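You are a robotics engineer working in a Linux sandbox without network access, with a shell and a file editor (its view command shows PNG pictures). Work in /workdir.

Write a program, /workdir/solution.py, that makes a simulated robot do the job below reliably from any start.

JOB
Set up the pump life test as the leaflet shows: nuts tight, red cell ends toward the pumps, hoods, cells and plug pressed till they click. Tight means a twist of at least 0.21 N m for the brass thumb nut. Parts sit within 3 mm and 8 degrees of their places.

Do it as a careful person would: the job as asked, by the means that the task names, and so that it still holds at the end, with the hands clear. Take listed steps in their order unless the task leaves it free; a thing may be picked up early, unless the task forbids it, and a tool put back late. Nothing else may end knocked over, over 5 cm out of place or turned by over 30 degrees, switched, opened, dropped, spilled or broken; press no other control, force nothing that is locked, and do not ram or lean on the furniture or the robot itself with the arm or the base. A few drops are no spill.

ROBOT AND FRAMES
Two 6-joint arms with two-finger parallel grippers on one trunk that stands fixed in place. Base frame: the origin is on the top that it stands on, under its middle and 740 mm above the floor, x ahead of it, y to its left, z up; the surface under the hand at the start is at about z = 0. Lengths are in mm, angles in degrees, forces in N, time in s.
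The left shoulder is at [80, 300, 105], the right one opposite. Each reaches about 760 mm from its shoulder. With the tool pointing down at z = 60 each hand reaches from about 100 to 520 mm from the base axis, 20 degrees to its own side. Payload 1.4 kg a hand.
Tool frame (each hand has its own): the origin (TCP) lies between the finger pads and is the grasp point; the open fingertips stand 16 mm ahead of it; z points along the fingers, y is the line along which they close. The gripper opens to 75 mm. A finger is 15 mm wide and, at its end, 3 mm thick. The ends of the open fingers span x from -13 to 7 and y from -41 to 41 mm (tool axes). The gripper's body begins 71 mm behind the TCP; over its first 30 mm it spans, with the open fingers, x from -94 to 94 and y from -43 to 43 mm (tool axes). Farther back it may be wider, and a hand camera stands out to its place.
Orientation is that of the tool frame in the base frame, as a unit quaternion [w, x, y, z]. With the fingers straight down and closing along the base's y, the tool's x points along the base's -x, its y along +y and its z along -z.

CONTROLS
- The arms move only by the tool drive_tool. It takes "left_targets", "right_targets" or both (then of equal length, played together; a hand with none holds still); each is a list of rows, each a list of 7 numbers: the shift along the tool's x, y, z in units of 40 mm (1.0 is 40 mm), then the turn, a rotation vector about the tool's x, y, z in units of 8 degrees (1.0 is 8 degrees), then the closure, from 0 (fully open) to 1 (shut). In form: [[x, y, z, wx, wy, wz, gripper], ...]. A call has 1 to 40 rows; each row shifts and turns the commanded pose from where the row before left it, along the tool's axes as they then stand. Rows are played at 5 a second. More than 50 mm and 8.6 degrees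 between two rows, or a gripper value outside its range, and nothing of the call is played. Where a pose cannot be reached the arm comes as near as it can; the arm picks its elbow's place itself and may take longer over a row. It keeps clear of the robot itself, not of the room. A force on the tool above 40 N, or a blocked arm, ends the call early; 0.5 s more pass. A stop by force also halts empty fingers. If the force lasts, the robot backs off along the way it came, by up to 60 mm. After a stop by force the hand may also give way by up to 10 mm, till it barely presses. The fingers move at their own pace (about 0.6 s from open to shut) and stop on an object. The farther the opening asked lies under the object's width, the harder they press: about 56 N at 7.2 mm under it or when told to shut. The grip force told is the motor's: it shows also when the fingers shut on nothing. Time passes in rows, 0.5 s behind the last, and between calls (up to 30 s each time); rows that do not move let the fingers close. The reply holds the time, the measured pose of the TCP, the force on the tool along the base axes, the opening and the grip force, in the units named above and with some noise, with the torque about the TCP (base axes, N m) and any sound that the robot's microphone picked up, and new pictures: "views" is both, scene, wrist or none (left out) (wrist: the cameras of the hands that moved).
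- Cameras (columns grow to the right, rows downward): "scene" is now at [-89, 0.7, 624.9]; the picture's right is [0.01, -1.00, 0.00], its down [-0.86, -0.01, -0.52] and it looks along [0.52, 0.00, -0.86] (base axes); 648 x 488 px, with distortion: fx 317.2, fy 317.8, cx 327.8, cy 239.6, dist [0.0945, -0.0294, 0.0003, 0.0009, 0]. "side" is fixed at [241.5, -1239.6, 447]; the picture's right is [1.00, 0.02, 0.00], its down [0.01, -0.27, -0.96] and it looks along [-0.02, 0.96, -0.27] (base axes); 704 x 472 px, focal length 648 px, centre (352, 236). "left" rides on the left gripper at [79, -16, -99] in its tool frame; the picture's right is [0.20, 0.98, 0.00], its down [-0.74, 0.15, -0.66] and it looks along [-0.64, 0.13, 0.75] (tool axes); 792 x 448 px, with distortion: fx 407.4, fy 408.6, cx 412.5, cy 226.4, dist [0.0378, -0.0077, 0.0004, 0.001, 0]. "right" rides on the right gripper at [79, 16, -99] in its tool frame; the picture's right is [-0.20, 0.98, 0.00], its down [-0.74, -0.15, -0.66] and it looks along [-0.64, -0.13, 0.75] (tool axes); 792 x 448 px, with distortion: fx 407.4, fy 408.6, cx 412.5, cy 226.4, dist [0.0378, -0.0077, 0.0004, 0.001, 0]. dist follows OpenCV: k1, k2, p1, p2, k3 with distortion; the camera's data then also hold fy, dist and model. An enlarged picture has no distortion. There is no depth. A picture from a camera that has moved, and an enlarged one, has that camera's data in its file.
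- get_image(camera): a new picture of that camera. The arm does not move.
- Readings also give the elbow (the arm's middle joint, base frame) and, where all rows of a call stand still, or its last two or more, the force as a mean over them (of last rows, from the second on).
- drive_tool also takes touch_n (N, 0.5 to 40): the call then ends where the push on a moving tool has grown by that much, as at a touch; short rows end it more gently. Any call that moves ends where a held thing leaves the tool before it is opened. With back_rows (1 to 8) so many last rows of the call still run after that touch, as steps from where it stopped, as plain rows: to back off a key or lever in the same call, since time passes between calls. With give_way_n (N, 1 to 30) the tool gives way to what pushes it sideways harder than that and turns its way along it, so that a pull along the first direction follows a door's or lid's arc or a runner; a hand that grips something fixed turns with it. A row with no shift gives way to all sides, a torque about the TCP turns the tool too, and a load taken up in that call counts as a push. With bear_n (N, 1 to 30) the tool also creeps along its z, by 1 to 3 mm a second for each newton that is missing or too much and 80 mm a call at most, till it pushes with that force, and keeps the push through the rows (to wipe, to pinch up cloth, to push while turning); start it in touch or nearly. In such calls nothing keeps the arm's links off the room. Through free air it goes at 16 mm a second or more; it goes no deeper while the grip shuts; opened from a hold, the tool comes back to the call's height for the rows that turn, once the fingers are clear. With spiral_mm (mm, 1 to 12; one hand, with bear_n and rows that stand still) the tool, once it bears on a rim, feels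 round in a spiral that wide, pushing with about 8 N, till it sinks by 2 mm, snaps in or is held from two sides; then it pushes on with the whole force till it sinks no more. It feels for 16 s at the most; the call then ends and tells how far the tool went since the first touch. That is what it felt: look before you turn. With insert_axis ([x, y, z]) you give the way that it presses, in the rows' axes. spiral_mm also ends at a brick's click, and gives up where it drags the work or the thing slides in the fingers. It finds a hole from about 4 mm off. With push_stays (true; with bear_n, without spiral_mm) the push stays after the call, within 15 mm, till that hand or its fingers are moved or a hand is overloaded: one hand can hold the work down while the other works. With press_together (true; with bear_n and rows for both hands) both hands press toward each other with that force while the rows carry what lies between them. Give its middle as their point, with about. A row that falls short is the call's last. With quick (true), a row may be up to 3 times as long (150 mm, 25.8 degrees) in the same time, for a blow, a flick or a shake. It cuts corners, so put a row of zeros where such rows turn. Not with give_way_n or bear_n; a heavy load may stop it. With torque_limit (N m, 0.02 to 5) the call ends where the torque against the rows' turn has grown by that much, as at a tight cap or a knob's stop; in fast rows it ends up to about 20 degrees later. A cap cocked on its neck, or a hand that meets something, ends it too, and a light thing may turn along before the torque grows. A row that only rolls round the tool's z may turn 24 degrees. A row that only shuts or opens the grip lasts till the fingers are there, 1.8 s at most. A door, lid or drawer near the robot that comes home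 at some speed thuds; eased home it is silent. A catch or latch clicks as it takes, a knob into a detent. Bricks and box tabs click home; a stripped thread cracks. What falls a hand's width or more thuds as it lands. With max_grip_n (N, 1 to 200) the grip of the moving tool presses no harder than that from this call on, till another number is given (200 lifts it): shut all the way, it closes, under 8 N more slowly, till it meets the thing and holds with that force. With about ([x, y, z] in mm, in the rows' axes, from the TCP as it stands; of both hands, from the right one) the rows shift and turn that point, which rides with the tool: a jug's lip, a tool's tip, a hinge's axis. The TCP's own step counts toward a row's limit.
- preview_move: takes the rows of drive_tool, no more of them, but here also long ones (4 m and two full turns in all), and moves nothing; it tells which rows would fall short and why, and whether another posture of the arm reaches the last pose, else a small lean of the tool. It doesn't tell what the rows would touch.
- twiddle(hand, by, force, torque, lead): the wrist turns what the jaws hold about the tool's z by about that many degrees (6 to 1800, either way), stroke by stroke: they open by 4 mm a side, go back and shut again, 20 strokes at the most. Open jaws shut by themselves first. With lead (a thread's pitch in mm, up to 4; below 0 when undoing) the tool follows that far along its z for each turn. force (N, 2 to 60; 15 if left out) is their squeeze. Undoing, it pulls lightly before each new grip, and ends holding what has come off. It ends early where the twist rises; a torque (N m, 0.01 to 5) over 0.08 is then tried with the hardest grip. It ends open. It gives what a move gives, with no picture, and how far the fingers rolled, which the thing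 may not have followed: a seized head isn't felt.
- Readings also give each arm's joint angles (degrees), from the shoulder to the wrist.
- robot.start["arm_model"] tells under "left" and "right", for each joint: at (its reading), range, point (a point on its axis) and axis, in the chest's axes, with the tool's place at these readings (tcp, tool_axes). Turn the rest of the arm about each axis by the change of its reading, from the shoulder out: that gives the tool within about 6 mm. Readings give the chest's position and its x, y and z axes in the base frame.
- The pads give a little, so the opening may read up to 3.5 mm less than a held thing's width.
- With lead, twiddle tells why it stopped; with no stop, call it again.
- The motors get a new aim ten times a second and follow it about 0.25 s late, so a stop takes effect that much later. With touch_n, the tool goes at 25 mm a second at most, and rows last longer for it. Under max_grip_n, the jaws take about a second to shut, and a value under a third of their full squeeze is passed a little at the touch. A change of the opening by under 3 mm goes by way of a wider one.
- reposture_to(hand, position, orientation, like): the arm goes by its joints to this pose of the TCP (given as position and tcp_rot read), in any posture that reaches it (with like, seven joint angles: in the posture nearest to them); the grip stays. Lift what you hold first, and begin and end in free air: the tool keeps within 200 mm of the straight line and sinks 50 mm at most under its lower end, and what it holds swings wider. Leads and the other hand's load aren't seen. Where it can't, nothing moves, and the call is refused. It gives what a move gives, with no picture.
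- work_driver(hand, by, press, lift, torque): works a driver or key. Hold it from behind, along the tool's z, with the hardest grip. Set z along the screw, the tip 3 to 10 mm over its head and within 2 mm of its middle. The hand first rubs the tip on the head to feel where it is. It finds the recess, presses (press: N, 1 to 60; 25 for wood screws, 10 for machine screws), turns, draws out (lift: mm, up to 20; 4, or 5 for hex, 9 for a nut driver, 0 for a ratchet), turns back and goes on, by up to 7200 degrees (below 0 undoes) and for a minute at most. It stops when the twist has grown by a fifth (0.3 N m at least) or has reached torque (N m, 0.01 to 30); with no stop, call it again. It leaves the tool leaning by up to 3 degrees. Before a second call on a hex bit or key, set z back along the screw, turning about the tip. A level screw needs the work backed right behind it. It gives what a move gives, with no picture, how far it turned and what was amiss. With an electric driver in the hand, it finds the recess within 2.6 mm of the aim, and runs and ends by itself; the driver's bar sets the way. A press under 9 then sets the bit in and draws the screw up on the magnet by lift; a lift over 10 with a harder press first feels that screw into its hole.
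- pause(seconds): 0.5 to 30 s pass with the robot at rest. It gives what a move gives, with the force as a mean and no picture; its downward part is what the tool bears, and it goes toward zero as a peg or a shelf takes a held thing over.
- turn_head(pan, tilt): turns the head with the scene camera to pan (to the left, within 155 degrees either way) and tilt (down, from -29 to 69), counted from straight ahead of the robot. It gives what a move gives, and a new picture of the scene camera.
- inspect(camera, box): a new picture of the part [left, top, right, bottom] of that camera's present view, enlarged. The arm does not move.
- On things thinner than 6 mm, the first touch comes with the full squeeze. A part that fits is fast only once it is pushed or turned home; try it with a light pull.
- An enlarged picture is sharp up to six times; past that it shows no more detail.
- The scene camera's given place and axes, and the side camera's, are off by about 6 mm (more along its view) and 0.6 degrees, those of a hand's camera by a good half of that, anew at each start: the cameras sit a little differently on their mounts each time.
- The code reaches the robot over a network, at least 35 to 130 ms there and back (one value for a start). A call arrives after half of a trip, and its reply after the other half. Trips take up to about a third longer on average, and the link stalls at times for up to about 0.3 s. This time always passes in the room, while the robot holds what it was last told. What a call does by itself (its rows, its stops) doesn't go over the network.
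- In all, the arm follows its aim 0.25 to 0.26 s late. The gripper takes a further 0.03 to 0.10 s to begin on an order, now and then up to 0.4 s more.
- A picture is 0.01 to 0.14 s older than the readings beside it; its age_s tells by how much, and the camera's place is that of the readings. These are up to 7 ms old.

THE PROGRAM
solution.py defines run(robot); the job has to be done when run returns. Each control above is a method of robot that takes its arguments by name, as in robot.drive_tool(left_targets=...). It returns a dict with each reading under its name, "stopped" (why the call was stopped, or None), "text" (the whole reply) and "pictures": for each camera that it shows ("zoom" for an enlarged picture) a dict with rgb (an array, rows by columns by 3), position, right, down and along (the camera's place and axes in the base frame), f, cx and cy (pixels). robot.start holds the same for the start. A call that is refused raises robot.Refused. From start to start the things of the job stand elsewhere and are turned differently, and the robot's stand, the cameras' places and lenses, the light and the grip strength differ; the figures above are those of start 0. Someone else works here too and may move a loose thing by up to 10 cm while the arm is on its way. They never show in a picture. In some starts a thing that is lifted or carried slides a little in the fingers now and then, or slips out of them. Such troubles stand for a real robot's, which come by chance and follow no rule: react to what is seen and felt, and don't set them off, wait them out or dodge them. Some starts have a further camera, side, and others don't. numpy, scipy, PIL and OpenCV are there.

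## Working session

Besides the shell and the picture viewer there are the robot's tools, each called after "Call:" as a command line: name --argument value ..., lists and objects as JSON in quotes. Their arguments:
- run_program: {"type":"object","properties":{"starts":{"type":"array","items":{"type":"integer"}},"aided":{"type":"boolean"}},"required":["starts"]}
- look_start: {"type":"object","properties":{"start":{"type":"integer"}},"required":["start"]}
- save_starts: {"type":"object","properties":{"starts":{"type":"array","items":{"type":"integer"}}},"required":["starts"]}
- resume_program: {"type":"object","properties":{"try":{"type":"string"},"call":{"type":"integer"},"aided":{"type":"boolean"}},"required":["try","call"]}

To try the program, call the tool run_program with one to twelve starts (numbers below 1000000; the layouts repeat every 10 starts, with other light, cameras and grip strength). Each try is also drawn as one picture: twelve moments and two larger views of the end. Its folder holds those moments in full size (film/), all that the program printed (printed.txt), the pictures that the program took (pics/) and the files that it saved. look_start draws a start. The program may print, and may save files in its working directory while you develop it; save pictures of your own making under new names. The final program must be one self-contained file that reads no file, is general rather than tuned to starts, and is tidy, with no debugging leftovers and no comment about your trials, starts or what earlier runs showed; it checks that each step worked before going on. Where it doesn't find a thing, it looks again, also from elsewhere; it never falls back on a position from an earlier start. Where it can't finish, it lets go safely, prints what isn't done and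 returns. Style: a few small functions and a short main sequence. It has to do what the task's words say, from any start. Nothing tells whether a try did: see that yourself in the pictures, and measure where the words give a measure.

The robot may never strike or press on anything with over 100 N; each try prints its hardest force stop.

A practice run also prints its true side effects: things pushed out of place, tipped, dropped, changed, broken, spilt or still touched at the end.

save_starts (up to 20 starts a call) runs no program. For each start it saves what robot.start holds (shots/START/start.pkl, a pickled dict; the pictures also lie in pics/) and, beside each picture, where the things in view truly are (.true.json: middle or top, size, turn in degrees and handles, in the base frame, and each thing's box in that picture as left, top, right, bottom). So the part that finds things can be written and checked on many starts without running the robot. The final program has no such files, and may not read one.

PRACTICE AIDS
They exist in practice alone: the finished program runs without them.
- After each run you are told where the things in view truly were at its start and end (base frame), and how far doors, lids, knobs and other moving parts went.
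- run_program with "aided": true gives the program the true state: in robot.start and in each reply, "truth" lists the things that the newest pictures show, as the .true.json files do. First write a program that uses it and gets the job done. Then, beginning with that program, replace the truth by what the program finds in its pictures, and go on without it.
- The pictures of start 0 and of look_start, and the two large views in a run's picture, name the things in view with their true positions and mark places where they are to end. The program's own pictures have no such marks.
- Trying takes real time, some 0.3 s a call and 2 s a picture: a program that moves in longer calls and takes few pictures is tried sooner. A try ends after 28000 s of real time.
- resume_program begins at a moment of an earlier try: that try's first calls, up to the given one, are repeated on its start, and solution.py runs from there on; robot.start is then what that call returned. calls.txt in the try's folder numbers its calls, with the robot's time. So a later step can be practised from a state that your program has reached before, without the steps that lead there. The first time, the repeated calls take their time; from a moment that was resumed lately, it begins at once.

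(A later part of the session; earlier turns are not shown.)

```bash
cd /workdir && cat src/c_vision.py src/d_kin.py; grep -n USUAL solution.py
```

```text
# ---------------------------------------------------------------- outline fitting

class View:
    """A picture without distortion and colour cast, and its camera's pose."""

    def __init__(self, picture, balance=1.0):
        self.f = picture["f"]
        self.centre = np.array([picture["cx"], picture["cy"]]) - 0.5
        rgb = (np.asarray(picture["rgb"]) * balance).astype(np.float32)
        self.size = np.array(rgb.shape[1::-1])
        self.valid = np.ones(rgb.shape[:2], np.uint8)
        if picture.get("dist") is not None:
            ideal = np.array([[self.f, 0, self.centre[0]], [0, self.f, self.centre[1]], [0, 0, 1]])
            lens = ideal.copy()
            lens[1, 1] = picture.get("fy", self.f)
            maps = cv2.initUndistortRectifyMap(lens, np.array(picture["dist"], float), None, ideal,
                                               rgb.shape[1::-1], cv2.CV_32FC1)
            rgb = cv2.remap(rgb, *maps, cv2.INTER_CUBIC, borderMode=cv2.BORDER_REPLICATE)
            self.valid = cv2.remap(self.valid, *maps, cv2.INTER_NEAREST)
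        self.valid = cv2.erode(self.valid, np.ones((7, 7), np.uint8), borderValue=0)
        self.rgb = cv2.GaussianBlur(rgb, (0, 0), 0.7)
        axes = np.array([picture["right"], picture["down"], picture["along"]]).T
        self.stated = pose(picture["position"], Rotation.from_matrix(axes).as_matrix())
        self.pose = self.stated
        self.blockers = []

    def project(self, points):
        local = apply(inv(self.pose), points)
        return local[..., :2] / np.maximum(local[..., 2:], 1.0) * self.f + self.centre

    def ray(self, pixels):
        flat = (np.asarray(pixels, float) - self.centre) / self.f
        return np.concatenate([flat, np.ones_like(flat[..., :1])], -1) @ self.pose[:3, :3].T

    def at_height(self, pixels, height):
        ray = self.ray(pixels)
        return self.pose[:3, 3] + ray * (height - self.pose[2, 3]) / ray[..., 2:]

    def apart(self, first, second):
        """How far a point lies off the line of sight to another."""
        sight = first - self.pose[:3, 3]
        return norm(np.cross(sight, second - first)) / norm(sight)

    def colours(self, pixels):
        return cv2.remap(self.rgb, pixels.astype(np.float32), None, cv2.INTER_LINEAR,
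                         borderMode=cv2.BORDER_REPLICATE)

    def shows(self, pixels):
        columns, rows = np.clip(np.rint(pixels), 0, self.size - 1).astype(int).T
        return self.valid[rows, columns].T > 0


def hidden(eye, points, frame, pieces):
    """Which points lie behind one of the solid pieces of a thing at that pose."""
    start, ends = apply(inv(frame), eye), apply(inv(frame), points)
    rays = ends - start
    lengths = norm(rays, axis=1)
    rays /= lengths[:, None]
    result = np.zeros(len(points), bool)
    for piece in pieces:
        if piece.faces is None:
            continue
        near = np.flatnonzero(norm(np.cross(rays, piece.middle - start), axis=1) < piece.radius)
        slope = rays[near] @ piece.faces[:, :3].T + 1e-12
        meets = -(piece.faces[:, :3] @ start + piece.faces[:, 3] + 0.15) / slope
        enters = np.where(slope < 0, meets, 0).max(1)
        leaves = np.where(slope > 0, meets, np.inf).min(1)
        result[near] |= enters < np.minimum(leaves, lengths[near])
    return result


def outline(view, frame, pieces, blockers=(), spacing=4.0):
    """Visible points on the pieces' outlines, with outward picture normals and colour cues."""
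    rows = [np.zeros((0, 8))]
    for piece in pieces:
        corners = apply(frame, piece.points)
        if piece.cue is None or apply(inv(view.pose), corners)[:, 2].min() < 5:
            continue
        pixels = view.project(corners)
        first = cv2.convexHull(pixels.astype(np.float32), returnPoints=False)[:, 0]
        second = np.roll(first, -1)
        sides = pixels[second] - pixels[first]
        lengths = norm(sides, axis=1) + 1e-9
        ends = np.cumsum(lengths)
        along = np.arange(spacing / 2, ends[-1], max(spacing, ends[-1] / 1500))
        side = np.searchsorted(ends, along)
        share = ((ends[side] - along) / lengths[side])[:, None]
        points = piece.points[first[side]] * share + piece.points[second[side]] * (1 - share)
        normals = (sides[:, ::-1] * [1, -1] / lengths[:, None])[side]
        rows.append(np.c_[points, normals, np.tile(piece.cue, (len(side), 1))])
    rows = np.concatenate(rows)
    rows = rows[view.shows(view.project(apply(frame, rows[:, :3])))]
    points = apply(frame, rows[:, :3])
    covered = np.zeros(len(rows), bool)
    for place, solids in [(frame, pieces), *view.blockers, *blockers]:
        covered |= hidden(view.pose[:3, 3], points, place, solids)
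    rows = rows[~covered]
    return rows[:, :3], rows[:, 3:5], rows[:, 5:]


def best_shift(view, pixels, normals, cues, reach):
    """The shift in the picture, within reach pixels, that lays an outline on the most edges."""
    every = max(1, len(pixels) // 250)
    pixels, normals, cues = pixels[::every], normals[::every], cues[::every]
    stride = max(1.0, reach / 22)
    steps = np.arange(-(reach // stride), reach // stride + 1) * stride
    shifts = np.stack(np.meshgrid(steps, steps), -1).reshape(-1, 2)
    places, across = pixels + shifts[:, None], normals * max(1.5, stride)
    contrast = np.einsum("snc,nc->sn", view.colours(places - across) - view.colours(places + across), cues)
    scores = np.tanh(np.maximum(contrast, 0) / 20).mean(1)
    return shifts[np.argmax(scores * (1 - 0.1 * (norm(shifts, axis=1) / reach) ** 2))]


def nearest_edges(view, pixels, normals, cues, reach):
    """For each outline point the edge along its normal, and how distinct it is, from 0 to 1."""
    steps = np.arange(-reach - 2, reach + 2.1, 0.5)
    profile = np.einsum("nsc,nc->ns", view.colours(pixels[:, None] + normals[:, None] * steps[:, None]), cues)
    fall = -2 * gaussian_filter1d(profile, 1.2, axis=1, order=1)
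    peaks = (fall >= np.roll(fall, 1, 1)) & (fall > np.roll(fall, -1, 1)) & (abs(steps) <= reach)
    merit = np.sqrt(np.maximum(fall, 0)) * peaks * np.exp(-0.5 * (steps / reach) ** 2)
    best = np.clip(merit.argmax(1), 1, len(steps) - 2)
    before, at, after = (fall[np.arange(len(best)), best + k] for k in (-1, 0, 1))
    offset = steps[best] + 0.25 * np.clip((after - before) / (2 * at - before - after + 1e-9), -1, 1)
    distinct = np.clip((at - 1.5) / 6, 0, 1) * (merit.max(1) > 0)
    return pixels + normals * offset[:, None], distinct


class Fit:
    """The pose at which a thing's outline matches the picture.

    spread is how far the guess may be off: six deviations along and about the base axes, or their
    covariance. support is the share of the outline found, certainty the inverse covariance won.
    """

    def __init__(self, view, guess, pieces, spread, reach, blockers=()):
        spread = np.asarray(spread, float)
        self.prior = inv(spread if spread.ndim == 2 else np.diag(spread ** 2))
        self.view, self.guess, self.pose = view, guess, guess
        self.support, self.count, self.certainty = 0.0, 0, np.zeros((6, 6))
        for stage, width in enumerate((7, 5, 3, 2, 2) if reach > 12 else (4, 3, 2, 2)):
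            points, normals, cues = outline(view, self.pose, pieces, blockers)
            if len(points) < 12:
                self.support = 0.0
                return
            pixels = view.project(apply(self.pose, points))
            if stage == 0 and reach:
                pixels = pixels + best_shift(view, pixels, normals, cues, reach)
            self.adjust(points, normals, *nearest_edges(view, pixels, normals, cues, width), width / 4)

    @property
    def merit(self):
        return self.count * self.support ** 2

    def spread(self):
        """The covariance of the pose found, with that of the camera's place and of the range."""
        ray = np.r_[self.pose[:3, 3] - self.view.pose[:3, 3], 0, 0, 0]
        return inv(self.certainty + self.prior) + np.eye(6) * 0.1 + np.outer(ray, ray) * (norm(ray) / 4e4) ** 2

    def adjust(self, points, normals, edges, distinct, tolerance):
        def misses(frame):
            return ((self.view.project(apply(frame, points)) - edges) * normals).sum(1)

        for slack in (30, 3, 1, 1, 1):
            miss = misses(self.pose)
            slopes = np.stack([misses(nudged(self.pose, step)) - miss for step in np.eye(6) * 0.01], 1) * 100
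            weights = distinct / (1 + (miss / (tolerance * slack * 1.5)) ** 2) ** 2
            self.certainty = slopes.T @ (slopes * weights[:, None])
            pull = slopes.T @ (weights * miss) + self.prior @ change_to(self.pose, self.guess)
            self.pose = nudged(self.pose, -np.linalg.solve(self.certainty + self.prior, pull))
        found = (abs(misses(self.pose)) < 1.2) * np.minimum(3 * distinct, 1)
        self.support, self.count = found.mean(), found.sum()


# ---------------------------------------------------------------- kinematics

# Joints count from the upper arm upright, the forearm level and the fingers pointing down.
LIMITS = np.array([[-148, 148], [-88, 118], [-55, 85], [-178, -2], [-88, 88], [-118, 118]])
STIFFNESS = np.array([80, 80, 80, 10, 10, 10])  # N m per radian
BACKLASH = np.array([0.16, 0.03, 0.015, 0, 0.06, 0.03])
WRIST = np.array([-44, 0, -166.3])  # in the tool frame


def skeleton(joints):
    """Shoulder, elbow, wrist motor and tool pose, counted from the arm's foot."""
    heading = turn(UP * joints[0])
    upper, fore, wrist = (heading @ turn([0, pitch, 0]) for pitch in np.cumsum(joints[1:4]))
    shoulder = heading @ [20, 0, 105]
    elbow = shoulder + upper @ [0, 0, 264]
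    centre = elbow + fore @ [245, 0, 60] + wrist @ [0, 0, -74]
    axes = wrist @ turn([joints[4], 0, 0]) @ turn(UP * joints[5]) @ DOWN
    return shoulder, elbow, centre + wrist @ [68, 0, 0], pose(centre - axes @ WRIST, axes)


def tool_pose(joints):
    return skeleton(joints)[3]


def joints_at(tool):
    """Inverse of tool_pose. A pose beyond reach gives an elbow beyond its limit."""
    x, y, z = apply(tool, WRIST)
    heading = bearing((x, y))
    m = turn(-UP * heading) @ tool[:3, :3] @ DOWN
    pitch, sway, roll = np.arctan2(m[0, 2], m[2, 2]), -np.arcsin(m[1, 2]), np.arctan2(m[1, 0], m[1, 1])
    out, up = np.hypot(x, y) - 20 + 74 * np.sin(pitch), z - 105 + 74 * np.cos(pitch)
    upper, fore, span = 264, np.hypot(245, 60), np.hypot(out, up)
    bend = np.arccos(np.clip((span ** 2 - upper ** 2 - fore ** 2) / (2 * upper * fore), -1, 1))
    shoulder = np.arctan2(out, up) - np.arctan2(fore * np.sin(bend), upper + fore * np.cos(bend))
    elbow = bend - np.arctan2(245, 60)
    return np.r_[heading, np.degrees([shoulder, elbow, pitch - shoulder - elbow, sway, roll])]


def leeway(joints):
    return min((joints - LIMITS[:, 0]).min(), (LIMITS[:, 1] - joints).min())


def sag(joints):
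    """How far the arm's own weight bends each joint beyond its reading."""
    shoulder, fore, pitch = np.radians(np.cumsum(joints[1:4]))
    sway = np.radians(joints[4])
    at_wrist = 0.15 * np.cos(pitch) - (1.02 + 0.51 * np.cos(sway)) * np.sin(pitch)
    at_elbow = at_wrist + 4.9 * np.cos(fore) + 1.4 * np.sin(fore)
    return np.array([0, 0.04 * (at_elbow + 8.4 * np.sin(shoulder)), 0.04 * at_elbow, 0.55 * at_wrist,
                     -0.46 * np.cos(pitch) * np.sin(sway), 0])


def levers(joints, points):
    """How far points of the tool move for one degree of each joint."""
    here = apply(tool_pose(joints), points)
    return np.array([apply(tool_pose(joints + step), points) - here for step in np.eye(6) * 0.01]) * 100


def lead_for(joints, point, force):
    """How far the aim must lead the soft joints to exert a force at a point of the tool."""
    return np.degrees(np.degrees(levers(joints, point) / 1000) @ force / STIFFNESS)


class Calibration:
    """Where an arm truly is: errors of its foot, its camera's mount, its joint zeros and its sag."""

    USUAL = np.r_[15, 12, 2, 0.2, 1, 0.3, 5, 5, 5, 0.4, 0.4, 0.4, 1, 1, 1, 3, 3, 4, [0.25] * 6]

    def __init__(self, side, bracket):
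        self.stand, self.bracket = pose([60, 300 * side, 0]), bracket
        self.adopt(np.zeros(24))

    def adopt(self, errors):
        self.errors = errors
        self.foot, self.mount = nudged(self.stand, errors[:6]), nudged(self.bracket, errors[6:12])

    def bias(self, joints):
        return self.errors[12:18] + (1 + self.errors[18:]) * sag(joints)

    def tool(self, joints):
        return self.foot @ tool_pose(joints + self.bias(joints))

    def joints(self, tool):
        true = joints_at(inv(self.foot) @ tool)
        return true - self.bias(true - self.errors[12:18])

    def solve(self, fixture, fits, fingers=None):
        """Fit the errors to sightings of the fixture and of the fingertips."""
        seen = [(fit.view.joints, inv(fit.view.pose) @ fit.pose,
                 np.linalg.cholesky(inv(4 * inv(fit.certainty) + np.diag([0.1] * 3 + [0.003] * 3))).T)
                for fit in fits]

        def misses(errors):
            self.adopt(errors)
            parts = [errors / self.USUAL]
            for joints, relative, weight in seen:
                miss = weight @ change_to(self.tool(joints) @ self.mount @ relative, fixture)
                parts.append(miss / (1 + miss @ miss / 25) ** 0.25)
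            if fingers:
                parts.append(4 * (self.mount @ inv(fingers.view.pose) @ fingers.pose)[:3, 3])
            return np.concatenate(parts)

        self.adopt(least_squares(misses, self.errors, x_scale=self.USUAL, max_nfev=25).x)


530:    USUAL = np.r_[15, 12, 2, 0.2, 1, 0.3, 5, 5, 5, 0.4, 0.4, 0.4, 1, 1, 1, 3, 3, 4, [0.25] * 6]
558:            parts = [errors / self.USUAL]
566:        self.adopt(least_squares(misses, self.errors, x_scale=self.USUAL, max_nfev=25).x)
```

Call:
run_program --starts '[300,301,302,303,304,305,306,307,308,309,310,311]'

```text
start 300: the program ran to its end; ended at 1677 s after 1262 calls; force stops 0; side effects: none; picture: runs/045_start300/film.png
truly, at the start (base frame, mm): clamp bar middle [470.0, -3.0, 20.0], turned -89.0 degrees; contact socket middle [166.0, 268.0, 13.0], turned -88.0 degrees; green-banded pump middle [390.0, 275.0, 55.0], turned -90.0 degrees; contact socket middle [151.0, 137.0, 13.0], turned -119.0 degrees; green-banded pump middle [450.0, 275.0, 55.0], turned -20.0 degrees; contact socket middle [300.0, 299.0, 13.0], turned -96.0 degrees; green-banded pump middle [390.0, 215.0, 55.0], turned 50.0 degrees; contact socket middle [294.0, 186.0, 13.0], turned -80.0 degrees; green-banded pump middle [450.0, 215.0, 55.0], turned 120.0 degrees; blue battery cell middle [450.0, -198.0, 13.0], turned -90.0 degrees; mist hood middle [119.0, -139.0, 25.0], turned -59.0 degrees; blue battery cell middle [450.0, -244.0, 13.0], turned 90.0 degrees; mist hood middle [174.0, -175.0, 25.0], turned -73.0 degrees; blue battery cell middle [450.0, -290.0, 13.0], turned 90.0 degrees; mist hood middle [288.0, -196.0, 25.0], turned -112.0 degrees; blue battery cell middle [450.0, -336.0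, 13.0], turned -90.0 degrees
truly, at the end (base frame, mm): clamp bar middle [349.0, -5.0, 86.0], turned -90.0 degrees; contact socket middle [349.0, 70.0, 25.0], turned 167.0 degrees; green-banded pump middle [349.0, -79.0, 65.0], turned -148.0 degrees; contact socket middle [349.0, 20.0, 25.0], turned -129.0 degrees; green-banded pump middle [349.0, 21.0, 65.0], turned -91.0 degrees; contact socket middle [349.0, -80.0, 25.0], turned 180.0 degrees; green-banded pump middle [349.0, -31.0, 65.0], turned -4.0 degrees; contact socket middle [349.0, -30.0, 25.0], turned -108.0 degrees; green-banded pump middle [349.0, 70.0, 65.0], turned 66.0 degrees; blue battery cell middle [274.0, 20.0, 22.0], turned -90.0 degrees; mist hood middle [349.0, 70.0, 111.0], turned -76.0 degrees; blue battery cell middle [274.0, -80.0, 22.0], turned -90.0 degrees; mist hood middle [349.0, -80.0, 111.0], turned -39.0 degrees; blue battery cell middle [274.0, -30.0, 22.0], turned -90.0 degrees; mist hood middle [349.0, 20.0, 111.0], turned -99.0 degrees; blue battery cell middle [274.0, 70.0, 22.0], turned -90.0 degrees
Trying again, as the right arm was stopped: stopped in row 1 (right hand): the held thing left the tool; the commanded pose is now the measured one.
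Trying again, as the hood is no longer where it was.
The pump life test is set up.

start 301: the program ran to its end; ended at 1580 s after 1137 calls; force stops 0; side effects: none; picture: runs/045_start301/film.png
truly, at the start (base frame, mm): clamp bar middle [420.0, 45.0, 20.0], turned -90.0 degrees; contact socket middle [137.0, 330.0, 13.0], turned -82.0 degrees; green-banded pump middle [340.0, 325.0, 55.0], turned -90.0 degrees; contact socket middle [131.0, 213.0, 13.0], turned -100.0 degrees; green-banded pump middle [400.0, 325.0, 55.0], turned -20.0 degrees; contact socket middle [194.0, 246.0, 13.0], turned -68.0 degrees; green-banded pump middle [340.0, 265.0, 55.0], turned 50.0 degrees; contact socket middle [267.0, 269.0, 13.0], turned -95.0 degrees; green-banded pump middle [400.0, 265.0, 55.0], turned 120.0 degrees; blue battery cell middle [400.0, -148.0, 13.0], turned -90.0 degrees; mist hood middle [148.0, -124.0, 25.0], turned -82.0 degrees; blue battery cell middle [400.0, -194.0, 13.0], turned 90.0 degrees; mist hood middle [151.0, -254.0, 25.0], turned -53.0 degrees; blue battery cell middle [403.0, -255.0, 13.0], turned 90.0 degrees; mist hood middle [154.0, -180.0, 25.0], turned -86.0 degrees; blue battery cell middle [400.0, -286.0, 13.0], turned -90.0 degrees
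truly, at the end (base frame, mm): clamp bar middle [299.0, 46.0, 86.0], turned -90.0 degrees; contact socket middle [299.0, 120.0, 25.0], turned -147.0 degrees; green-banded pump middle [300.0, -30.0, 65.0], turned -152.0 degrees; contact socket middle [299.0, 71.0, 25.0], turned -142.0 degrees; green-banded pump middle [300.0, 70.0, 65.0], turned -50.0 degrees; contact socket middle [300.0, 19.0, 25.0], turned -142.0 degrees; green-banded pump middle [300.0, 19.0, 65.0], turned -13.0 degrees; contact socket middle [300.0, -30.0, 25.0], turned -179.0 degrees; green-banded pump middle [299.0, 120.0, 65.0], turned 60.0 degrees; blue battery cell middle [224.0, 70.0, 22.0], turned -90.0 degrees; mist hood middle [299.0, 121.0, 111.0], turned -50.0 degrees; blue battery cell middle [224.0, -30.0, 22.0], turned -89.0 degrees; mist hood middle [299.0, -29.0, 111.0], turned 131.0 degrees; blue battery cell middle [224.0, 20.0, 23.0], turned -90.0 degrees; mist hood middle [299.0, 21.0, 111.0], turned -67.0 degrees; blue battery cell middle [224.0, 120.0, 22.0], turned -90.0 degrees
Trying again, as the hood is no longer where it was.
The pump life test is set up.

start 302: the program ran to its end; ended at 1672 s after 1168 calls; force stops 0; side effects: none; picture: runs/045_start302/film.png
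truly, at the start (base frame, mm): clamp bar middle [470.0, -5.0, 20.0], turned -90.0 degrees; contact socket middle [150.0, 241.0, 13.0], turned -88.0 degrees; green-banded pump middle [390.0, 275.0, 55.0], turned -90.0 degrees; contact socket middle [156.0, 110.0, 13.0], turned -78.0 degrees; green-banded pump middle [450.0, 275.0, 55.0], turned -20.0 degrees; contact socket middle [277.0, 271.0, 13.0], turned -68.0 degrees; green-banded pump middle [390.0, 215.0, 55.0], turned 50.0 degrees; contact socket middle [291.0, 204.0, 13.0], turned -85.0 degrees; green-banded pump middle [450.0, 215.0, 55.0], turned 120.0 degrees; blue battery cell middle [450.0, -198.0, 13.0], turned -90.0 degrees; mist hood middle [181.0, -186.0, 25.0], turned -56.0 degrees; blue battery cell middle [450.0, -244.0, 13.0], turned 90.0 degrees; mist hood middle [238.0, -269.0, 25.0], turned -76.0 degrees; blue battery cell middle [457.0, -275.0, 13.0], turned 90.0 degrees; mist hood middle [351.0, -194.0, 25.0], turned -92.0 degrees; blue battery cell middle [439.0, -336.0, 13.0], turned -91.0 degrees
truly, at the end (base frame, mm): clamp bar middle [349.0, -4.0, 86.0], turned -90.0 degrees; contact socket middle [349.0, 70.0, 25.0], turned -164.0 degrees; green-banded pump middle [349.0, -81.0, 65.0], turned -135.0 degrees; contact socket middle [350.0, -30.0, 25.0], turned -69.0 degrees; green-banded pump middle [349.0, 21.0, 65.0], turned -45.0 degrees; contact socket middle [350.0, 20.0, 25.0], turned -120.0 degrees; green-banded pump middle [350.0, -30.0, 65.0], turned -18.0 degrees; contact socket middle [350.0, -81.0, 25.0], turned -151.0 degrees; green-banded pump middle [349.0, 70.0, 65.0], turned 96.0 degrees; blue battery cell middle [274.0, 20.0, 22.0], turned -90.0 degrees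; mist hood middle [349.0, -29.0, 111.0], turned -26.0 degrees; blue battery cell middle [274.0, -30.0, 22.0], turned -90.0 degrees; mist hood middle [349.0, 21.0, 111.0], turned -23.0 degrees; blue battery cell middle [274.0, -80.0, 22.0], turned -90.0 degrees; mist hood middle [349.0, -79.0, 111.0], turned -73.0 degrees; blue battery cell middle [274.0, 70.0, 22.0], turned -90.0 degrees
The pump life test is set up.

start 303: the program ran to its end; ended at 1542 s after 1171 calls; force stops 0; side effects: none; picture: runs/045_start303/film.png
truly, at the start (base frame, mm): clamp bar middle [473.0, -3.0, 20.0], turned -90.0 degrees; contact socket middle [155.0, 184.0, 13.0], turned -80.0 degrees; green-banded pump middle [390.0, 275.0, 55.0], turned -90.0 degrees; contact socket middle [154.0, 97.0, 13.0], turned -81.0 degrees; green-banded pump middle [450.0, 275.0, 55.0], turned -20.0 degrees; contact socket middle [196.0, 301.0, 13.0], turned -113.0 degrees; green-banded pump middle [390.0, 215.0, 55.0], turned 50.0 degrees; contact socket middle [236.0, 228.0, 13.0], turned -100.0 degrees; green-banded pump middle [450.0, 215.0, 55.0], turned 120.0 degrees; blue battery cell middle [450.0, -198.0, 13.0], turned -90.0 degrees; mist hood middle [155.0, -158.0, 25.0], turned -51.0 degrees; blue battery cell middle [437.0, -259.0, 13.0], turned 89.0 degrees; mist hood middle [245.0, -293.0, 25.0], turned -64.0 degrees; blue battery cell middle [450.0, -290.0, 13.0], turned 90.0 degrees; mist hood middle [378.0, -214.0, 25.0], turned -86.0 degrees; blue battery cell middle [450.0, -336.0, 13.0], turned -90.0 degrees
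truly, at the end (base frame, mm): clamp bar middle [350.0, -5.0, 86.0], turned -90.0 degrees; contact socket middle [349.0, 20.0, 25.0], turned -106.0 degrees; green-banded pump middle [349.0, -80.0, 65.0], turned -132.0 degrees; contact socket middle [349.0, -80.0, 25.0], turned -106.0 degrees; green-banded pump middle [349.0, 21.0, 65.0], turned -41.0 degrees; contact socket middle [350.0, 70.0, 25.0], turned 139.0 degrees; green-banded pump middle [349.0, -31.0, 65.0], turned -21.0 degrees; contact socket middle [350.0, -31.0, 25.0], turned -140.0 degrees; green-banded pump middle [351.0, 70.0, 65.0], turned 98.0 degrees; blue battery cell middle [274.0, 20.0, 22.0], turned -90.0 degrees; mist hood middle [350.0, -80.0, 111.0], turned -31.0 degrees; blue battery cell middle [274.0, -30.0, 22.0], turned -90.0 degrees; mist hood middle [351.0, 20.0, 111.0], turned 9.0 degrees; blue battery cell middle [274.0, -80.0, 22.0], turned -90.0 degrees; mist hood middle [350.0, -30.0, 111.0], turned -61.0 degrees; blue battery cell middle [274.0, 70.0, 22.0], turned -90.0 degrees
The pump life test is set up.

start 304: the program ran to its end; ended at 1513 s after 1138 calls; force stops 0; side effects: none; picture: runs/045_start304/film.png
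truly, at the start (base frame, mm): clamp bar middle [420.0, 45.0, 20.0], turned -90.0 degrees; contact socket middle [200.0, 329.0, 13.0], turned -85.0 degrees; green-banded pump middle [340.0, 325.0, 55.0], turned -90.0 degrees; contact socket middle [115.0, 199.0, 13.0], turned -104.0 degrees; green-banded pump middle [400.0, 325.0, 55.0], turned -20.0 degrees; contact socket middle [198.0, 267.0, 13.0], turned -125.0 degrees; green-banded pump middle [340.0, 265.0, 55.0], turned 50.0 degrees; contact socket middle [273.0, 301.0, 13.0], turned -91.0 degrees; green-banded pump middle [400.0, 265.0, 55.0], turned 120.0 degrees; blue battery cell middle [400.0, -148.0, 13.0], turned -90.0 degrees; mist hood middle [104.0, -43.0, 25.0], turned -104.0 degrees; blue battery cell middle [400.0, -194.0, 13.0], turned 90.0 degrees; mist hood middle [90.0, -123.0, 25.0], turned -95.0 degrees; blue battery cell middle [400.0, -240.0, 13.0], turned 90.0 degrees; mist hood middle [181.0, -149.0, 25.0], turned -62.0 degrees; blue battery cell middle [399.0, -286.0, 13.0], turned -91.0 degrees
truly, at the end (base frame, mm): clamp bar middle [299.0, 45.0, 86.0], turned -90.0 degrees; contact socket middle [300.0, 20.0, 25.0], turned 167.0 degrees; green-banded pump middle [299.0, 20.0, 65.0], turned -166.0 degrees; contact socket middle [299.0, 121.0, 25.0], turned -148.0 degrees; green-banded pump middle [299.0, 121.0, 65.0], turned -36.0 degrees; contact socket middle [299.0, 70.0, 25.0], turned 172.0 degrees; green-banded pump middle [300.0, -29.0, 65.0], turned 2.0 degrees; contact socket middle [300.0, -29.0, 25.0], turned 155.0 degrees; green-banded pump middle [299.0, 71.0, 65.0], turned 89.0 degrees; blue battery cell middle [224.0, 70.0, 22.0], turned -90.0 degrees; mist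 hood middle [299.0, 120.0, 111.0], turned -48.0 degrees; blue battery cell middle [224.0, -30.0, 22.0], turned -90.0 degrees; mist hood middle [299.0, 20.0, 111.0], turned -91.0 degrees; blue battery cell middle [224.0, 20.0, 22.0], turned -90.0 degrees; mist hood middle [299.0, 70.0, 111.0], turned -35.0 degrees; blue battery cell middle [224.0, 120.0, 22.0], turned -90.0 degrees
The pump life test is set up.

start 305: the program ran to its end; ended at 1583 s after 1135 calls; force stops 0; side effects: none; picture: runs/045_start305/film.png
truly, at the start (base frame, mm): clamp bar middle [470.0, 45.0, 20.0], turned -90.0 degrees; contact socket middle [154.0, 260.0, 13.0], turned -80.0 degrees; green-banded pump middle [390.0, 325.0, 55.0], turned -90.0 degrees; contact socket middle [178.0, 147.0, 13.0], turned -76.0 degrees; green-banded pump middle [450.0, 325.0, 55.0], turned -20.0 degrees; contact socket middle [222.0, 313.0, 13.0], turned -51.0 degrees; green-banded pump middle [390.0, 265.0, 55.0], turned 50.0 degrees; contact socket middle [294.0, 294.0, 13.0], turned -68.0 degrees; green-banded pump middle [450.0, 265.0, 55.0], turned 120.0 degrees; blue battery cell middle [450.0, -148.0, 13.0], turned -90.0 degrees; mist hood middle [109.0, -60.0, 25.0], turned -58.0 degrees; blue battery cell middle [451.0, -213.0, 13.0], turned 90.0 degrees; mist hood middle [127.0, -223.0, 25.0], turned -59.0 degrees; blue battery cell middle [450.0, -240.0, 13.0], turned 90.0 degrees; mist hood middle [360.0, -166.0, 25.0], turned -68.0 degrees; blue battery cell middle [450.0, -286.0, 13.0], turned -90.0 degrees
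truly, at the end (base frame, mm): clamp bar middle [349.0, 44.0, 86.0], turned -90.0 degrees; contact socket middle [350.0, 120.0, 25.0], turned -168.0 degrees; green-banded pump middle [349.0, -29.0, 65.0], turned -137.0 degrees; contact socket middle [350.0, 21.0, 25.0], turned -88.0 degrees; green-banded pump middle [349.0, 71.0, 65.0], turned -50.0 degrees; contact socket middle [349.0, 71.0, 25.0], turned -124.0 degrees; green-banded pump middle [349.0, 21.0, 65.0], turned 17.0 degrees; contact socket middle [349.0, -30.0, 25.0], turned -157.0 degrees; green-banded pump middle [350.0, 120.0, 65.0], turned 104.0 degrees; blue battery cell middle [274.0, 70.0, 22.0], turned -90.0 degrees; mist hood middle [350.0, 119.0, 111.0], turned -10.0 degrees; blue battery cell middle [274.0, -30.0, 22.0], turned -90.0 degrees; mist hood middle [349.0, -31.0, 111.0], turned -147.0 degrees; blue battery cell middle [274.0, 20.0, 22.0], turned -90.0 degrees; mist hood middle [349.0, 19.0, 111.0], turned -51.0 degrees; blue battery cell middle [274.0, 120.0, 22.0], turned -90.0 degrees
Trying again, as a part slipped out of the fingers.
The pump life test is set up.

start 306: the program ran to its end; ended at 1534 s after 1207 calls; force stops 0; side effects: none; picture: runs/045_start306/film.png
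truly, at the start (base frame, mm): clamp bar middle [470.0, -5.0, 20.0], turned -90.0 degrees; contact socket middle [165.0, 239.0, 13.0], turned -95.0 degrees; green-banded pump middle [390.0, 275.0, 55.0], turned -90.0 degrees; contact socket middle [115.0, 79.0, 13.0], turned -99.0 degrees; green-banded pump middle [450.0, 275.0, 55.0], turned -20.0 degrees; contact socket middle [234.0, 282.0, 13.0], turned -62.0 degrees; green-banded pump middle [390.0, 215.0, 55.0], turned 50.0 degrees; contact socket middle [260.0, 195.0, 13.0], turned -126.0 degrees; green-banded pump middle [450.0, 215.0, 55.0], turned 120.0 degrees; blue battery cell middle [450.0, -198.0, 13.0], turned -90.0 degrees; mist hood middle [163.0, -139.0, 25.0], turned -107.0 degrees; blue battery cell middle [450.0, -244.0, 13.0], turned 90.0 degrees; mist hood middle [119.0, -206.0, 25.0], turned -96.0 degrees; blue battery cell middle [450.0, -305.0, 13.0], turned 90.0 degrees; mist hood middle [238.0, -231.0, 25.0], turned -85.0 degrees; blue battery cell middle [450.0, -336.0, 13.0], turned -90.0 degrees
truly, at the end (base frame, mm): clamp bar middle [349.0, -6.0, 86.0], turned -90.0 degrees; contact socket middle [349.0, 70.0, 25.0], turned 177.0 degrees; green-banded pump middle [348.0, -79.0, 65.0], turned -129.0 degrees; contact socket middle [349.0, -80.0, 25.0], turned -114.0 degrees; green-banded pump middle [348.0, 71.0, 65.0], turned -76.0 degrees; contact socket middle [349.0, 20.0, 25.0], turned -91.0 degrees; green-banded pump middle [349.0, -31.0, 65.0], turned -18.0 degrees; contact socket middle [350.0, -31.0, 25.0], turned -153.0 degrees; green-banded pump middle [348.0, 20.0, 65.0], turned 96.0 degrees; blue battery cell middle [274.0, 70.0, 22.0], turned -89.0 degrees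; mist hood middle [349.0, 69.0, 111.0], turned -57.0 degrees; blue battery cell middle [274.0, -80.0, 22.0], turned -90.0 degrees; mist hood middle [349.0, -81.0, 111.0], turned -91.0 degrees; blue battery cell middle [274.0, -30.0, 22.0], turned -90.0 degrees; mist hood middle [349.0, -31.0, 111.0], turned -38.0 degrees; blue battery cell middle [274.0, 20.0, 22.0], turned -90.0 degrees
The pump life test is set up.

start 307: the program ran to its end; ended at 1523 s after 1158 calls; force stops 0; side effects: none; picture: runs/045_start307/film.png
truly, at the start (base frame, mm): clamp bar middle [470.0, -5.0, 20.0], turned -90.0 degrees; contact socket middle [168.0, 270.0, 13.0], turned -96.0 degrees; green-banded pump middle [390.0, 275.0, 55.0], turned -90.0 degrees; contact socket middle [177.0, 146.0, 13.0], turned -78.0 degrees; green-banded pump middle [450.0, 275.0, 55.0], turned -20.0 degrees; contact socket middle [222.0, 250.0, 13.0], turned -79.0 degrees; green-banded pump middle [390.0, 215.0, 55.0], turned 50.0 degrees; contact socket middle [294.0, 246.0, 13.0], turned -72.0 degrees; green-banded pump middle [450.0, 215.0, 55.0], turned 120.0 degrees; blue battery cell middle [450.0, -198.0, 13.0], turned -90.0 degrees; mist hood middle [138.0, -160.0, 25.0], turned -110.0 degrees; blue battery cell middle [450.0, -244.0, 13.0], turned 90.0 degrees; mist hood middle [226.0, -219.0, 25.0], turned -98.0 degrees; blue battery cell middle [450.0, -290.0, 13.0], turned 90.0 degrees; mist hood middle [284.0, -222.0, 25.0], turned -102.0 degrees; blue battery cell middle [450.0, -336.0, 13.0], turned -90.0 degrees
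truly, at the end (base frame, mm): clamp bar middle [349.0, -5.0, 86.0], turned -90.0 degrees; contact socket middle [350.0, 70.0, 25.0], turned 173.0 degrees; green-banded pump middle [349.0, -79.0, 65.0], turned -132.0 degrees; contact socket middle [349.0, -31.0, 25.0], turned -86.0 degrees; green-banded pump middle [351.0, 21.0, 65.0], turned -48.0 degrees; contact socket middle [350.0, 20.0, 25.0], turned -137.0 degrees; green-banded pump middle [349.0, -31.0, 65.0], turned -9.0 degrees; contact socket middle [349.0, -79.0, 25.0], turned -152.0 degrees; green-banded pump middle [350.0, 70.0, 65.0], turned 95.0 degrees; blue battery cell middle [274.0, 20.0, 22.0], turned -90.0 degrees; mist hood middle [349.0, 70.0, 111.0], turned -59.0 degrees; blue battery cell middle [274.0, -80.0, 22.0], turned -90.0 degrees; mist hood middle [349.0, -30.0, 111.0], turned -59.0 degrees; blue battery cell middle [274.0, -30.0, 22.0], turned -90.0 degrees; mist hood middle [349.0, 20.0, 111.0], turned -71.0 degrees; blue battery cell middle [274.0, 70.0, 22.0], turned -90.0 degrees
Trying again, as the socket is no longer where it was.
The pump life test is set up.

start 308: the program ran to its end; ended at 1480 s after 1135 calls; force stops 0; side effects: none; picture: runs/045_start308/film.png
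truly, at the start (base frame, mm): clamp bar middle [470.0, -5.0, 20.0], turned -90.0 degrees; contact socket middle [150.0, 264.0, 13.0], turned -109.0 degrees; green-banded pump middle [390.0, 275.0, 55.0], turned -90.0 degrees; contact socket middle [219.0, 189.0, 13.0], turned -82.0 degrees; green-banded pump middle [450.0, 275.0, 55.0], turned -20.0 degrees; contact socket middle [293.0, 276.0, 13.0], turned -98.0 degrees; green-banded pump middle [390.0, 215.0, 55.0], turned 50.0 degrees; contact socket middle [321.0, 211.0, 13.0], turned -77.0 degrees; green-banded pump middle [450.0, 215.0, 55.0], turned 120.0 degrees; blue battery cell middle [450.0, -198.0, 13.0], turned -90.0 degrees; mist hood middle [198.0, -207.0, 25.0], turned -117.0 degrees; blue battery cell middle [450.0, -244.0, 13.0], turned 90.0 degrees; mist hood middle [345.0, -325.0, 25.0], turned -62.0 degrees; blue battery cell middle [450.0, -290.0, 13.0], turned 90.0 degrees; mist hood middle [272.0, -223.0, 25.0], turned -97.0 degrees; blue battery cell middle [450.0, -336.0, 13.0], turned -90.0 degrees
truly, at the end (base frame, mm): clamp bar middle [349.0, -5.0, 86.0], turned -90.0 degrees; contact socket middle [349.0, 70.0, 25.0], turned 156.0 degrees; green-banded pump middle [350.0, -81.0, 65.0], turned -148.0 degrees; contact socket middle [349.0, -30.0, 25.0], turned -121.0 degrees; green-banded pump middle [349.0, 21.0, 65.0], turned -47.0 degrees; contact socket middle [350.0, -81.0, 25.0], turned 177.0 degrees; green-banded pump middle [348.0, -30.0, 65.0], turned -5.0 degrees; contact socket middle [349.0, 21.0, 25.0], turned -121.0 degrees; green-banded pump middle [349.0, 70.0, 65.0], turned 53.0 degrees; blue battery cell middle [274.0, 20.0, 22.0], turned -90.0 degrees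; mist hood middle [349.0, -80.0, 111.0], turned -72.0 degrees; blue battery cell middle [274.0, -80.0, 22.0], turned -90.0 degrees; mist hood middle [349.0, 20.0, 111.0], turned -10.0 degrees; blue battery cell middle [274.0, -30.0, 22.0], turned -90.0 degrees; mist hood middle [349.0, 70.0, 111.0], turned -62.0 degrees; blue battery cell middle [274.0, 70.0, 22.0], turned -90.0 degrees
Trying again, as the plug is no longer where it was.
The pump life test is set up.

start 309: the program ran to its end; ended at 1743 s after 1293 calls; force stops 0; side effects: none; picture: runs/045_start309/film.png
truly, at the start (base frame, mm): clamp bar middle [470.0, -5.0, 20.0], turned -90.0 degrees; contact socket middle [305.0, 333.0, 13.0], turned -81.0 degrees; green-banded pump middle [390.0, 275.0, 55.0], turned -90.0 degrees; contact socket middle [253.0, 195.0, 13.0], turned -67.0 degrees; green-banded pump middle [450.0, 275.0, 55.0], turned -20.0 degrees; contact socket middle [249.0, 300.0, 13.0], turned -108.0 degrees; green-banded pump middle [390.0, 215.0, 55.0], turned 50.0 degrees; contact socket middle [185.0, 210.0, 13.0], turned -54.0 degrees; green-banded pump middle [450.0, 215.0, 55.0], turned 120.0 degrees; blue battery cell middle [450.0, -198.0, 13.0], turned -90.0 degrees; mist hood middle [184.0, -155.0, 25.0], turned -104.0 degrees; blue battery cell middle [450.0, -244.0, 13.0], turned 90.0 degrees; mist hood middle [245.0, -215.0, 25.0], turned -106.0 degrees; blue battery cell middle [450.0, -290.0, 13.0], turned 90.0 degrees; mist hood middle [300.0, -213.0, 25.0], turned -73.0 degrees; blue battery cell middle [450.0, -336.0, 13.0], turned -90.0 degrees
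truly, at the end (base frame, mm): clamp bar middle [349.0, -4.0, 86.0], turned -90.0 degrees; contact socket middle [350.0, -81.0, 25.0], turned -170.0 degrees; green-banded pump middle [350.0, -81.0, 65.0], turned -150.0 degrees; contact socket middle [350.0, -31.0, 25.0], turned -102.0 degrees; green-banded pump middle [350.0, 19.0, 65.0], turned -88.0 degrees; contact socket middle [350.0, 19.0, 25.0], turned -167.0 degrees; green-banded pump middle [350.0, -30.0, 65.0], turned -4.0 degrees; contact socket middle [349.0, 70.0, 25.0], turned -128.0 degrees; green-banded pump middle [348.0, 71.0, 65.0], turned 67.0 degrees; blue battery cell middle [274.0, 20.0, 22.0], turned -90.0 degrees; mist hood middle [349.0, -79.0, 111.0], turned -81.0 degrees; blue battery cell middle [274.0, -80.0, 22.0], turned -90.0 degrees; mist hood middle [349.0, 71.0, 111.0], turned -58.0 degrees; blue battery cell middle [274.0, -30.0, 22.0], turned -90.0 degrees; mist hood middle [349.0, 21.0, 111.0], turned -48.0 degrees; blue battery cell middle [274.0, 70.0, 22.0], turned -90.0 degrees
Trying again, as a part slipped out of the fingers.
The pump life test is set up.

start 310: the program ran to its end; ended at 1531 s after 1135 calls; force stops 0; side effects: none; picture: runs/045_start310/film.png
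truly, at the start (base frame, mm): clamp bar middle [470.0, -3.0, 20.0], turned -89.0 degrees; contact socket middle [166.0, 268.0, 13.0], turned -88.0 degrees; green-banded pump middle [390.0, 275.0, 55.0], turned -90.0 degrees; contact socket middle [151.0, 137.0, 13.0], turned -119.0 degrees; green-banded pump middle [450.0, 275.0, 55.0], turned -20.0 degrees; contact socket middle [300.0, 299.0, 13.0], turned -96.0 degrees; green-banded pump middle [390.0, 215.0, 55.0], turned 50.0 degrees; contact socket middle [294.0, 186.0, 13.0], turned -80.0 degrees; green-banded pump middle [450.0, 215.0, 55.0], turned 120.0 degrees; blue battery cell middle [450.0, -198.0, 13.0], turned -90.0 degrees; mist hood middle [119.0, -139.0, 25.0], turned -59.0 degrees; blue battery cell middle [450.0, -244.0, 13.0], turned 90.0 degrees; mist hood middle [174.0, -175.0, 25.0], turned -73.0 degrees; blue battery cell middle [450.0, -290.0, 13.0], turned 90.0 degrees; mist hood middle [288.0, -196.0, 25.0], turned -112.0 degrees; blue battery cell middle [450.0, -336.0, 13.0], turned -90.0 degrees
truly, at the end (base frame, mm): clamp bar middle [350.0, -6.0, 86.0], turned -90.0 degrees; contact socket middle [349.0, 70.0, 25.0], turned 179.0 degrees; green-banded pump middle [349.0, -79.0, 65.0], turned -145.0 degrees; contact socket middle [349.0, 20.0, 25.0], turned -136.0 degrees; green-banded pump middle [349.0, 20.0, 65.0], turned -86.0 degrees; contact socket middle [349.0, -30.0, 25.0], turned 180.0 degrees; green-banded pump middle [348.0, -30.0, 65.0], turned -3.0 degrees; contact socket middle [350.0, -80.0, 25.0], turned -132.0 degrees; green-banded pump middle [349.0, 71.0, 65.0], turned 52.0 degrees; blue battery cell middle [274.0, 20.0, 22.0], turned -90.0 degrees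; mist hood middle [350.0, 69.0, 111.0], turned -27.0 degrees; blue battery cell middle [274.0, -80.0, 22.0], turned -90.0 degrees; mist hood middle [350.0, -81.0, 111.0], turned -40.0 degrees; blue battery cell middle [274.0, -30.0, 22.0], turned -90.0 degrees; mist hood middle [350.0, 19.0, 111.0], turned -101.0 degrees; blue battery cell middle [274.0, 70.0, 22.0], turned -90.0 degrees
Trying again, as the socket is no longer where it was.
The pump life test is set up.

start 311: the program ran to its end; ended at 1491 s after 1069 calls; force stops 0; side effects: none; picture: runs/045_start311/film.png
truly, at the start (base frame, mm): clamp bar middle [420.0, 45.0, 20.0], turned -90.0 degrees; contact socket middle [137.0, 330.0, 13.0], turned -82.0 degrees; green-banded pump middle [340.0, 325.0, 55.0], turned -90.0 degrees; contact socket middle [131.0, 213.0, 13.0], turned -100.0 degrees; green-banded pump middle [400.0, 325.0, 55.0], turned -20.0 degrees; contact socket middle [194.0, 246.0, 13.0], turned -68.0 degrees; green-banded pump middle [340.0, 265.0, 55.0], turned 50.0 degrees; contact socket middle [267.0, 269.0, 13.0], turned -95.0 degrees; green-banded pump middle [400.0, 265.0, 55.0], turned 120.0 degrees; blue battery cell middle [400.0, -148.0, 13.0], turned -90.0 degrees; mist hood middle [148.0, -124.0, 25.0], turned -82.0 degrees; blue battery cell middle [400.0, -194.0, 13.0], turned 90.0 degrees; mist hood middle [151.0, -254.0, 25.0], turned -53.0 degrees; blue battery cell middle [403.0, -255.0, 13.0], turned 90.0 degrees; mist hood middle [154.0, -180.0, 25.0], turned -86.0 degrees; blue battery cell middle [400.0, -286.0, 13.0], turned -90.0 degrees
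truly, at the end (base frame, mm): clamp bar middle [300.0, 45.0, 86.0], turned -90.0 degrees; contact socket middle [299.0, 120.0, 25.0], turned 104.0 degrees; green-banded pump middle [299.0, -29.0, 65.0], turned -154.0 degrees; contact socket middle [299.0, 70.0, 25.0], turned -145.0 degrees; green-banded pump middle [299.0, 70.0, 65.0], turned -52.0 degrees; contact socket middle [299.0, 20.0, 25.0], turned -142.0 degrees; green-banded pump middle [299.0, 20.0, 65.0], turned -14.0 degrees; contact socket middle [299.0, -30.0, 25.0], turned 177.0 degrees; green-banded pump middle [299.0, 120.0, 65.0], turned 45.0 degrees; blue battery cell middle [224.0, 70.0, 22.0], turned -90.0 degrees; mist hood middle [300.0, 120.0, 111.0], turned -42.0 degrees; blue battery cell middle [224.0, -30.0, 22.0], turned -89.0 degrees; mist hood middle [299.0, -30.0, 111.0], turned 128.0 degrees; blue battery cell middle [224.0, 20.0, 22.0], turned -90.0 degrees; mist hood middle [299.0, 20.0, 111.0], turned -66.0 degrees; blue battery cell middle [224.0, 120.0, 22.0], turned -90.0 degrees
The pump life test is set up.
```

```bash
cd /workdir && cat exp/ends2.py && python3 exp/ends2.py 045; ls runs/045_start300 runs/045_start300/film; head -5 runs/045_start300/calls.txt | cut -c1-250; for s in 300 305 309; do echo == $s; grep -n -i "left the tool\|thud" runs/045_start$s/calls.txt | cut -c1-200 | head; done
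```

```text
import sys,glob,cv2,numpy as np
exec(open('/workdir/exp/dev.py').read().split('def bundle')[0])
ims=[]
for d in sorted(glob.glob(f'runs/{sys.argv[1]}_*')):
    key=lambda p:int(p.split('/')[-1].split('_')[0])
    z=sorted(glob.glob(d+'/pics/*_zoom.png'),key=key)[-3]; h=sorted(glob.glob(d+'/pics/*_right.png')+glob.glob(d+'/pics/*_left.png'),key=key)[-1]
    a=cv2.imread(z)[130:430,40:560]; b=cv2.resize(cv2.imread(h)[::-1,::-1][130:,230:530],(140,150))
    a[150:,380:]=b; ims.append(label(a.copy(),d.split('start')[1]))
mont(ims,4,'tmp/ends.png')
runs/045_start300:
calls.txt
film
film.png
pics
printed.txt
solution.py

runs/045_start300/film:
00_0s.png
01_53s.png
02_99s.png
03_163s.png
04_255s.png
05_394s.png
06_607s.png
07_756s.png
08_937s.png
09_1155s.png
10_1421s.png
11_1677s.png
1 4.1 s drive_tool
2 8.0 s drive_tool
3 8.1 s inspect
4 8.4 s inspect
5 8.7 s inspect
== 300
== 305
== 309
```

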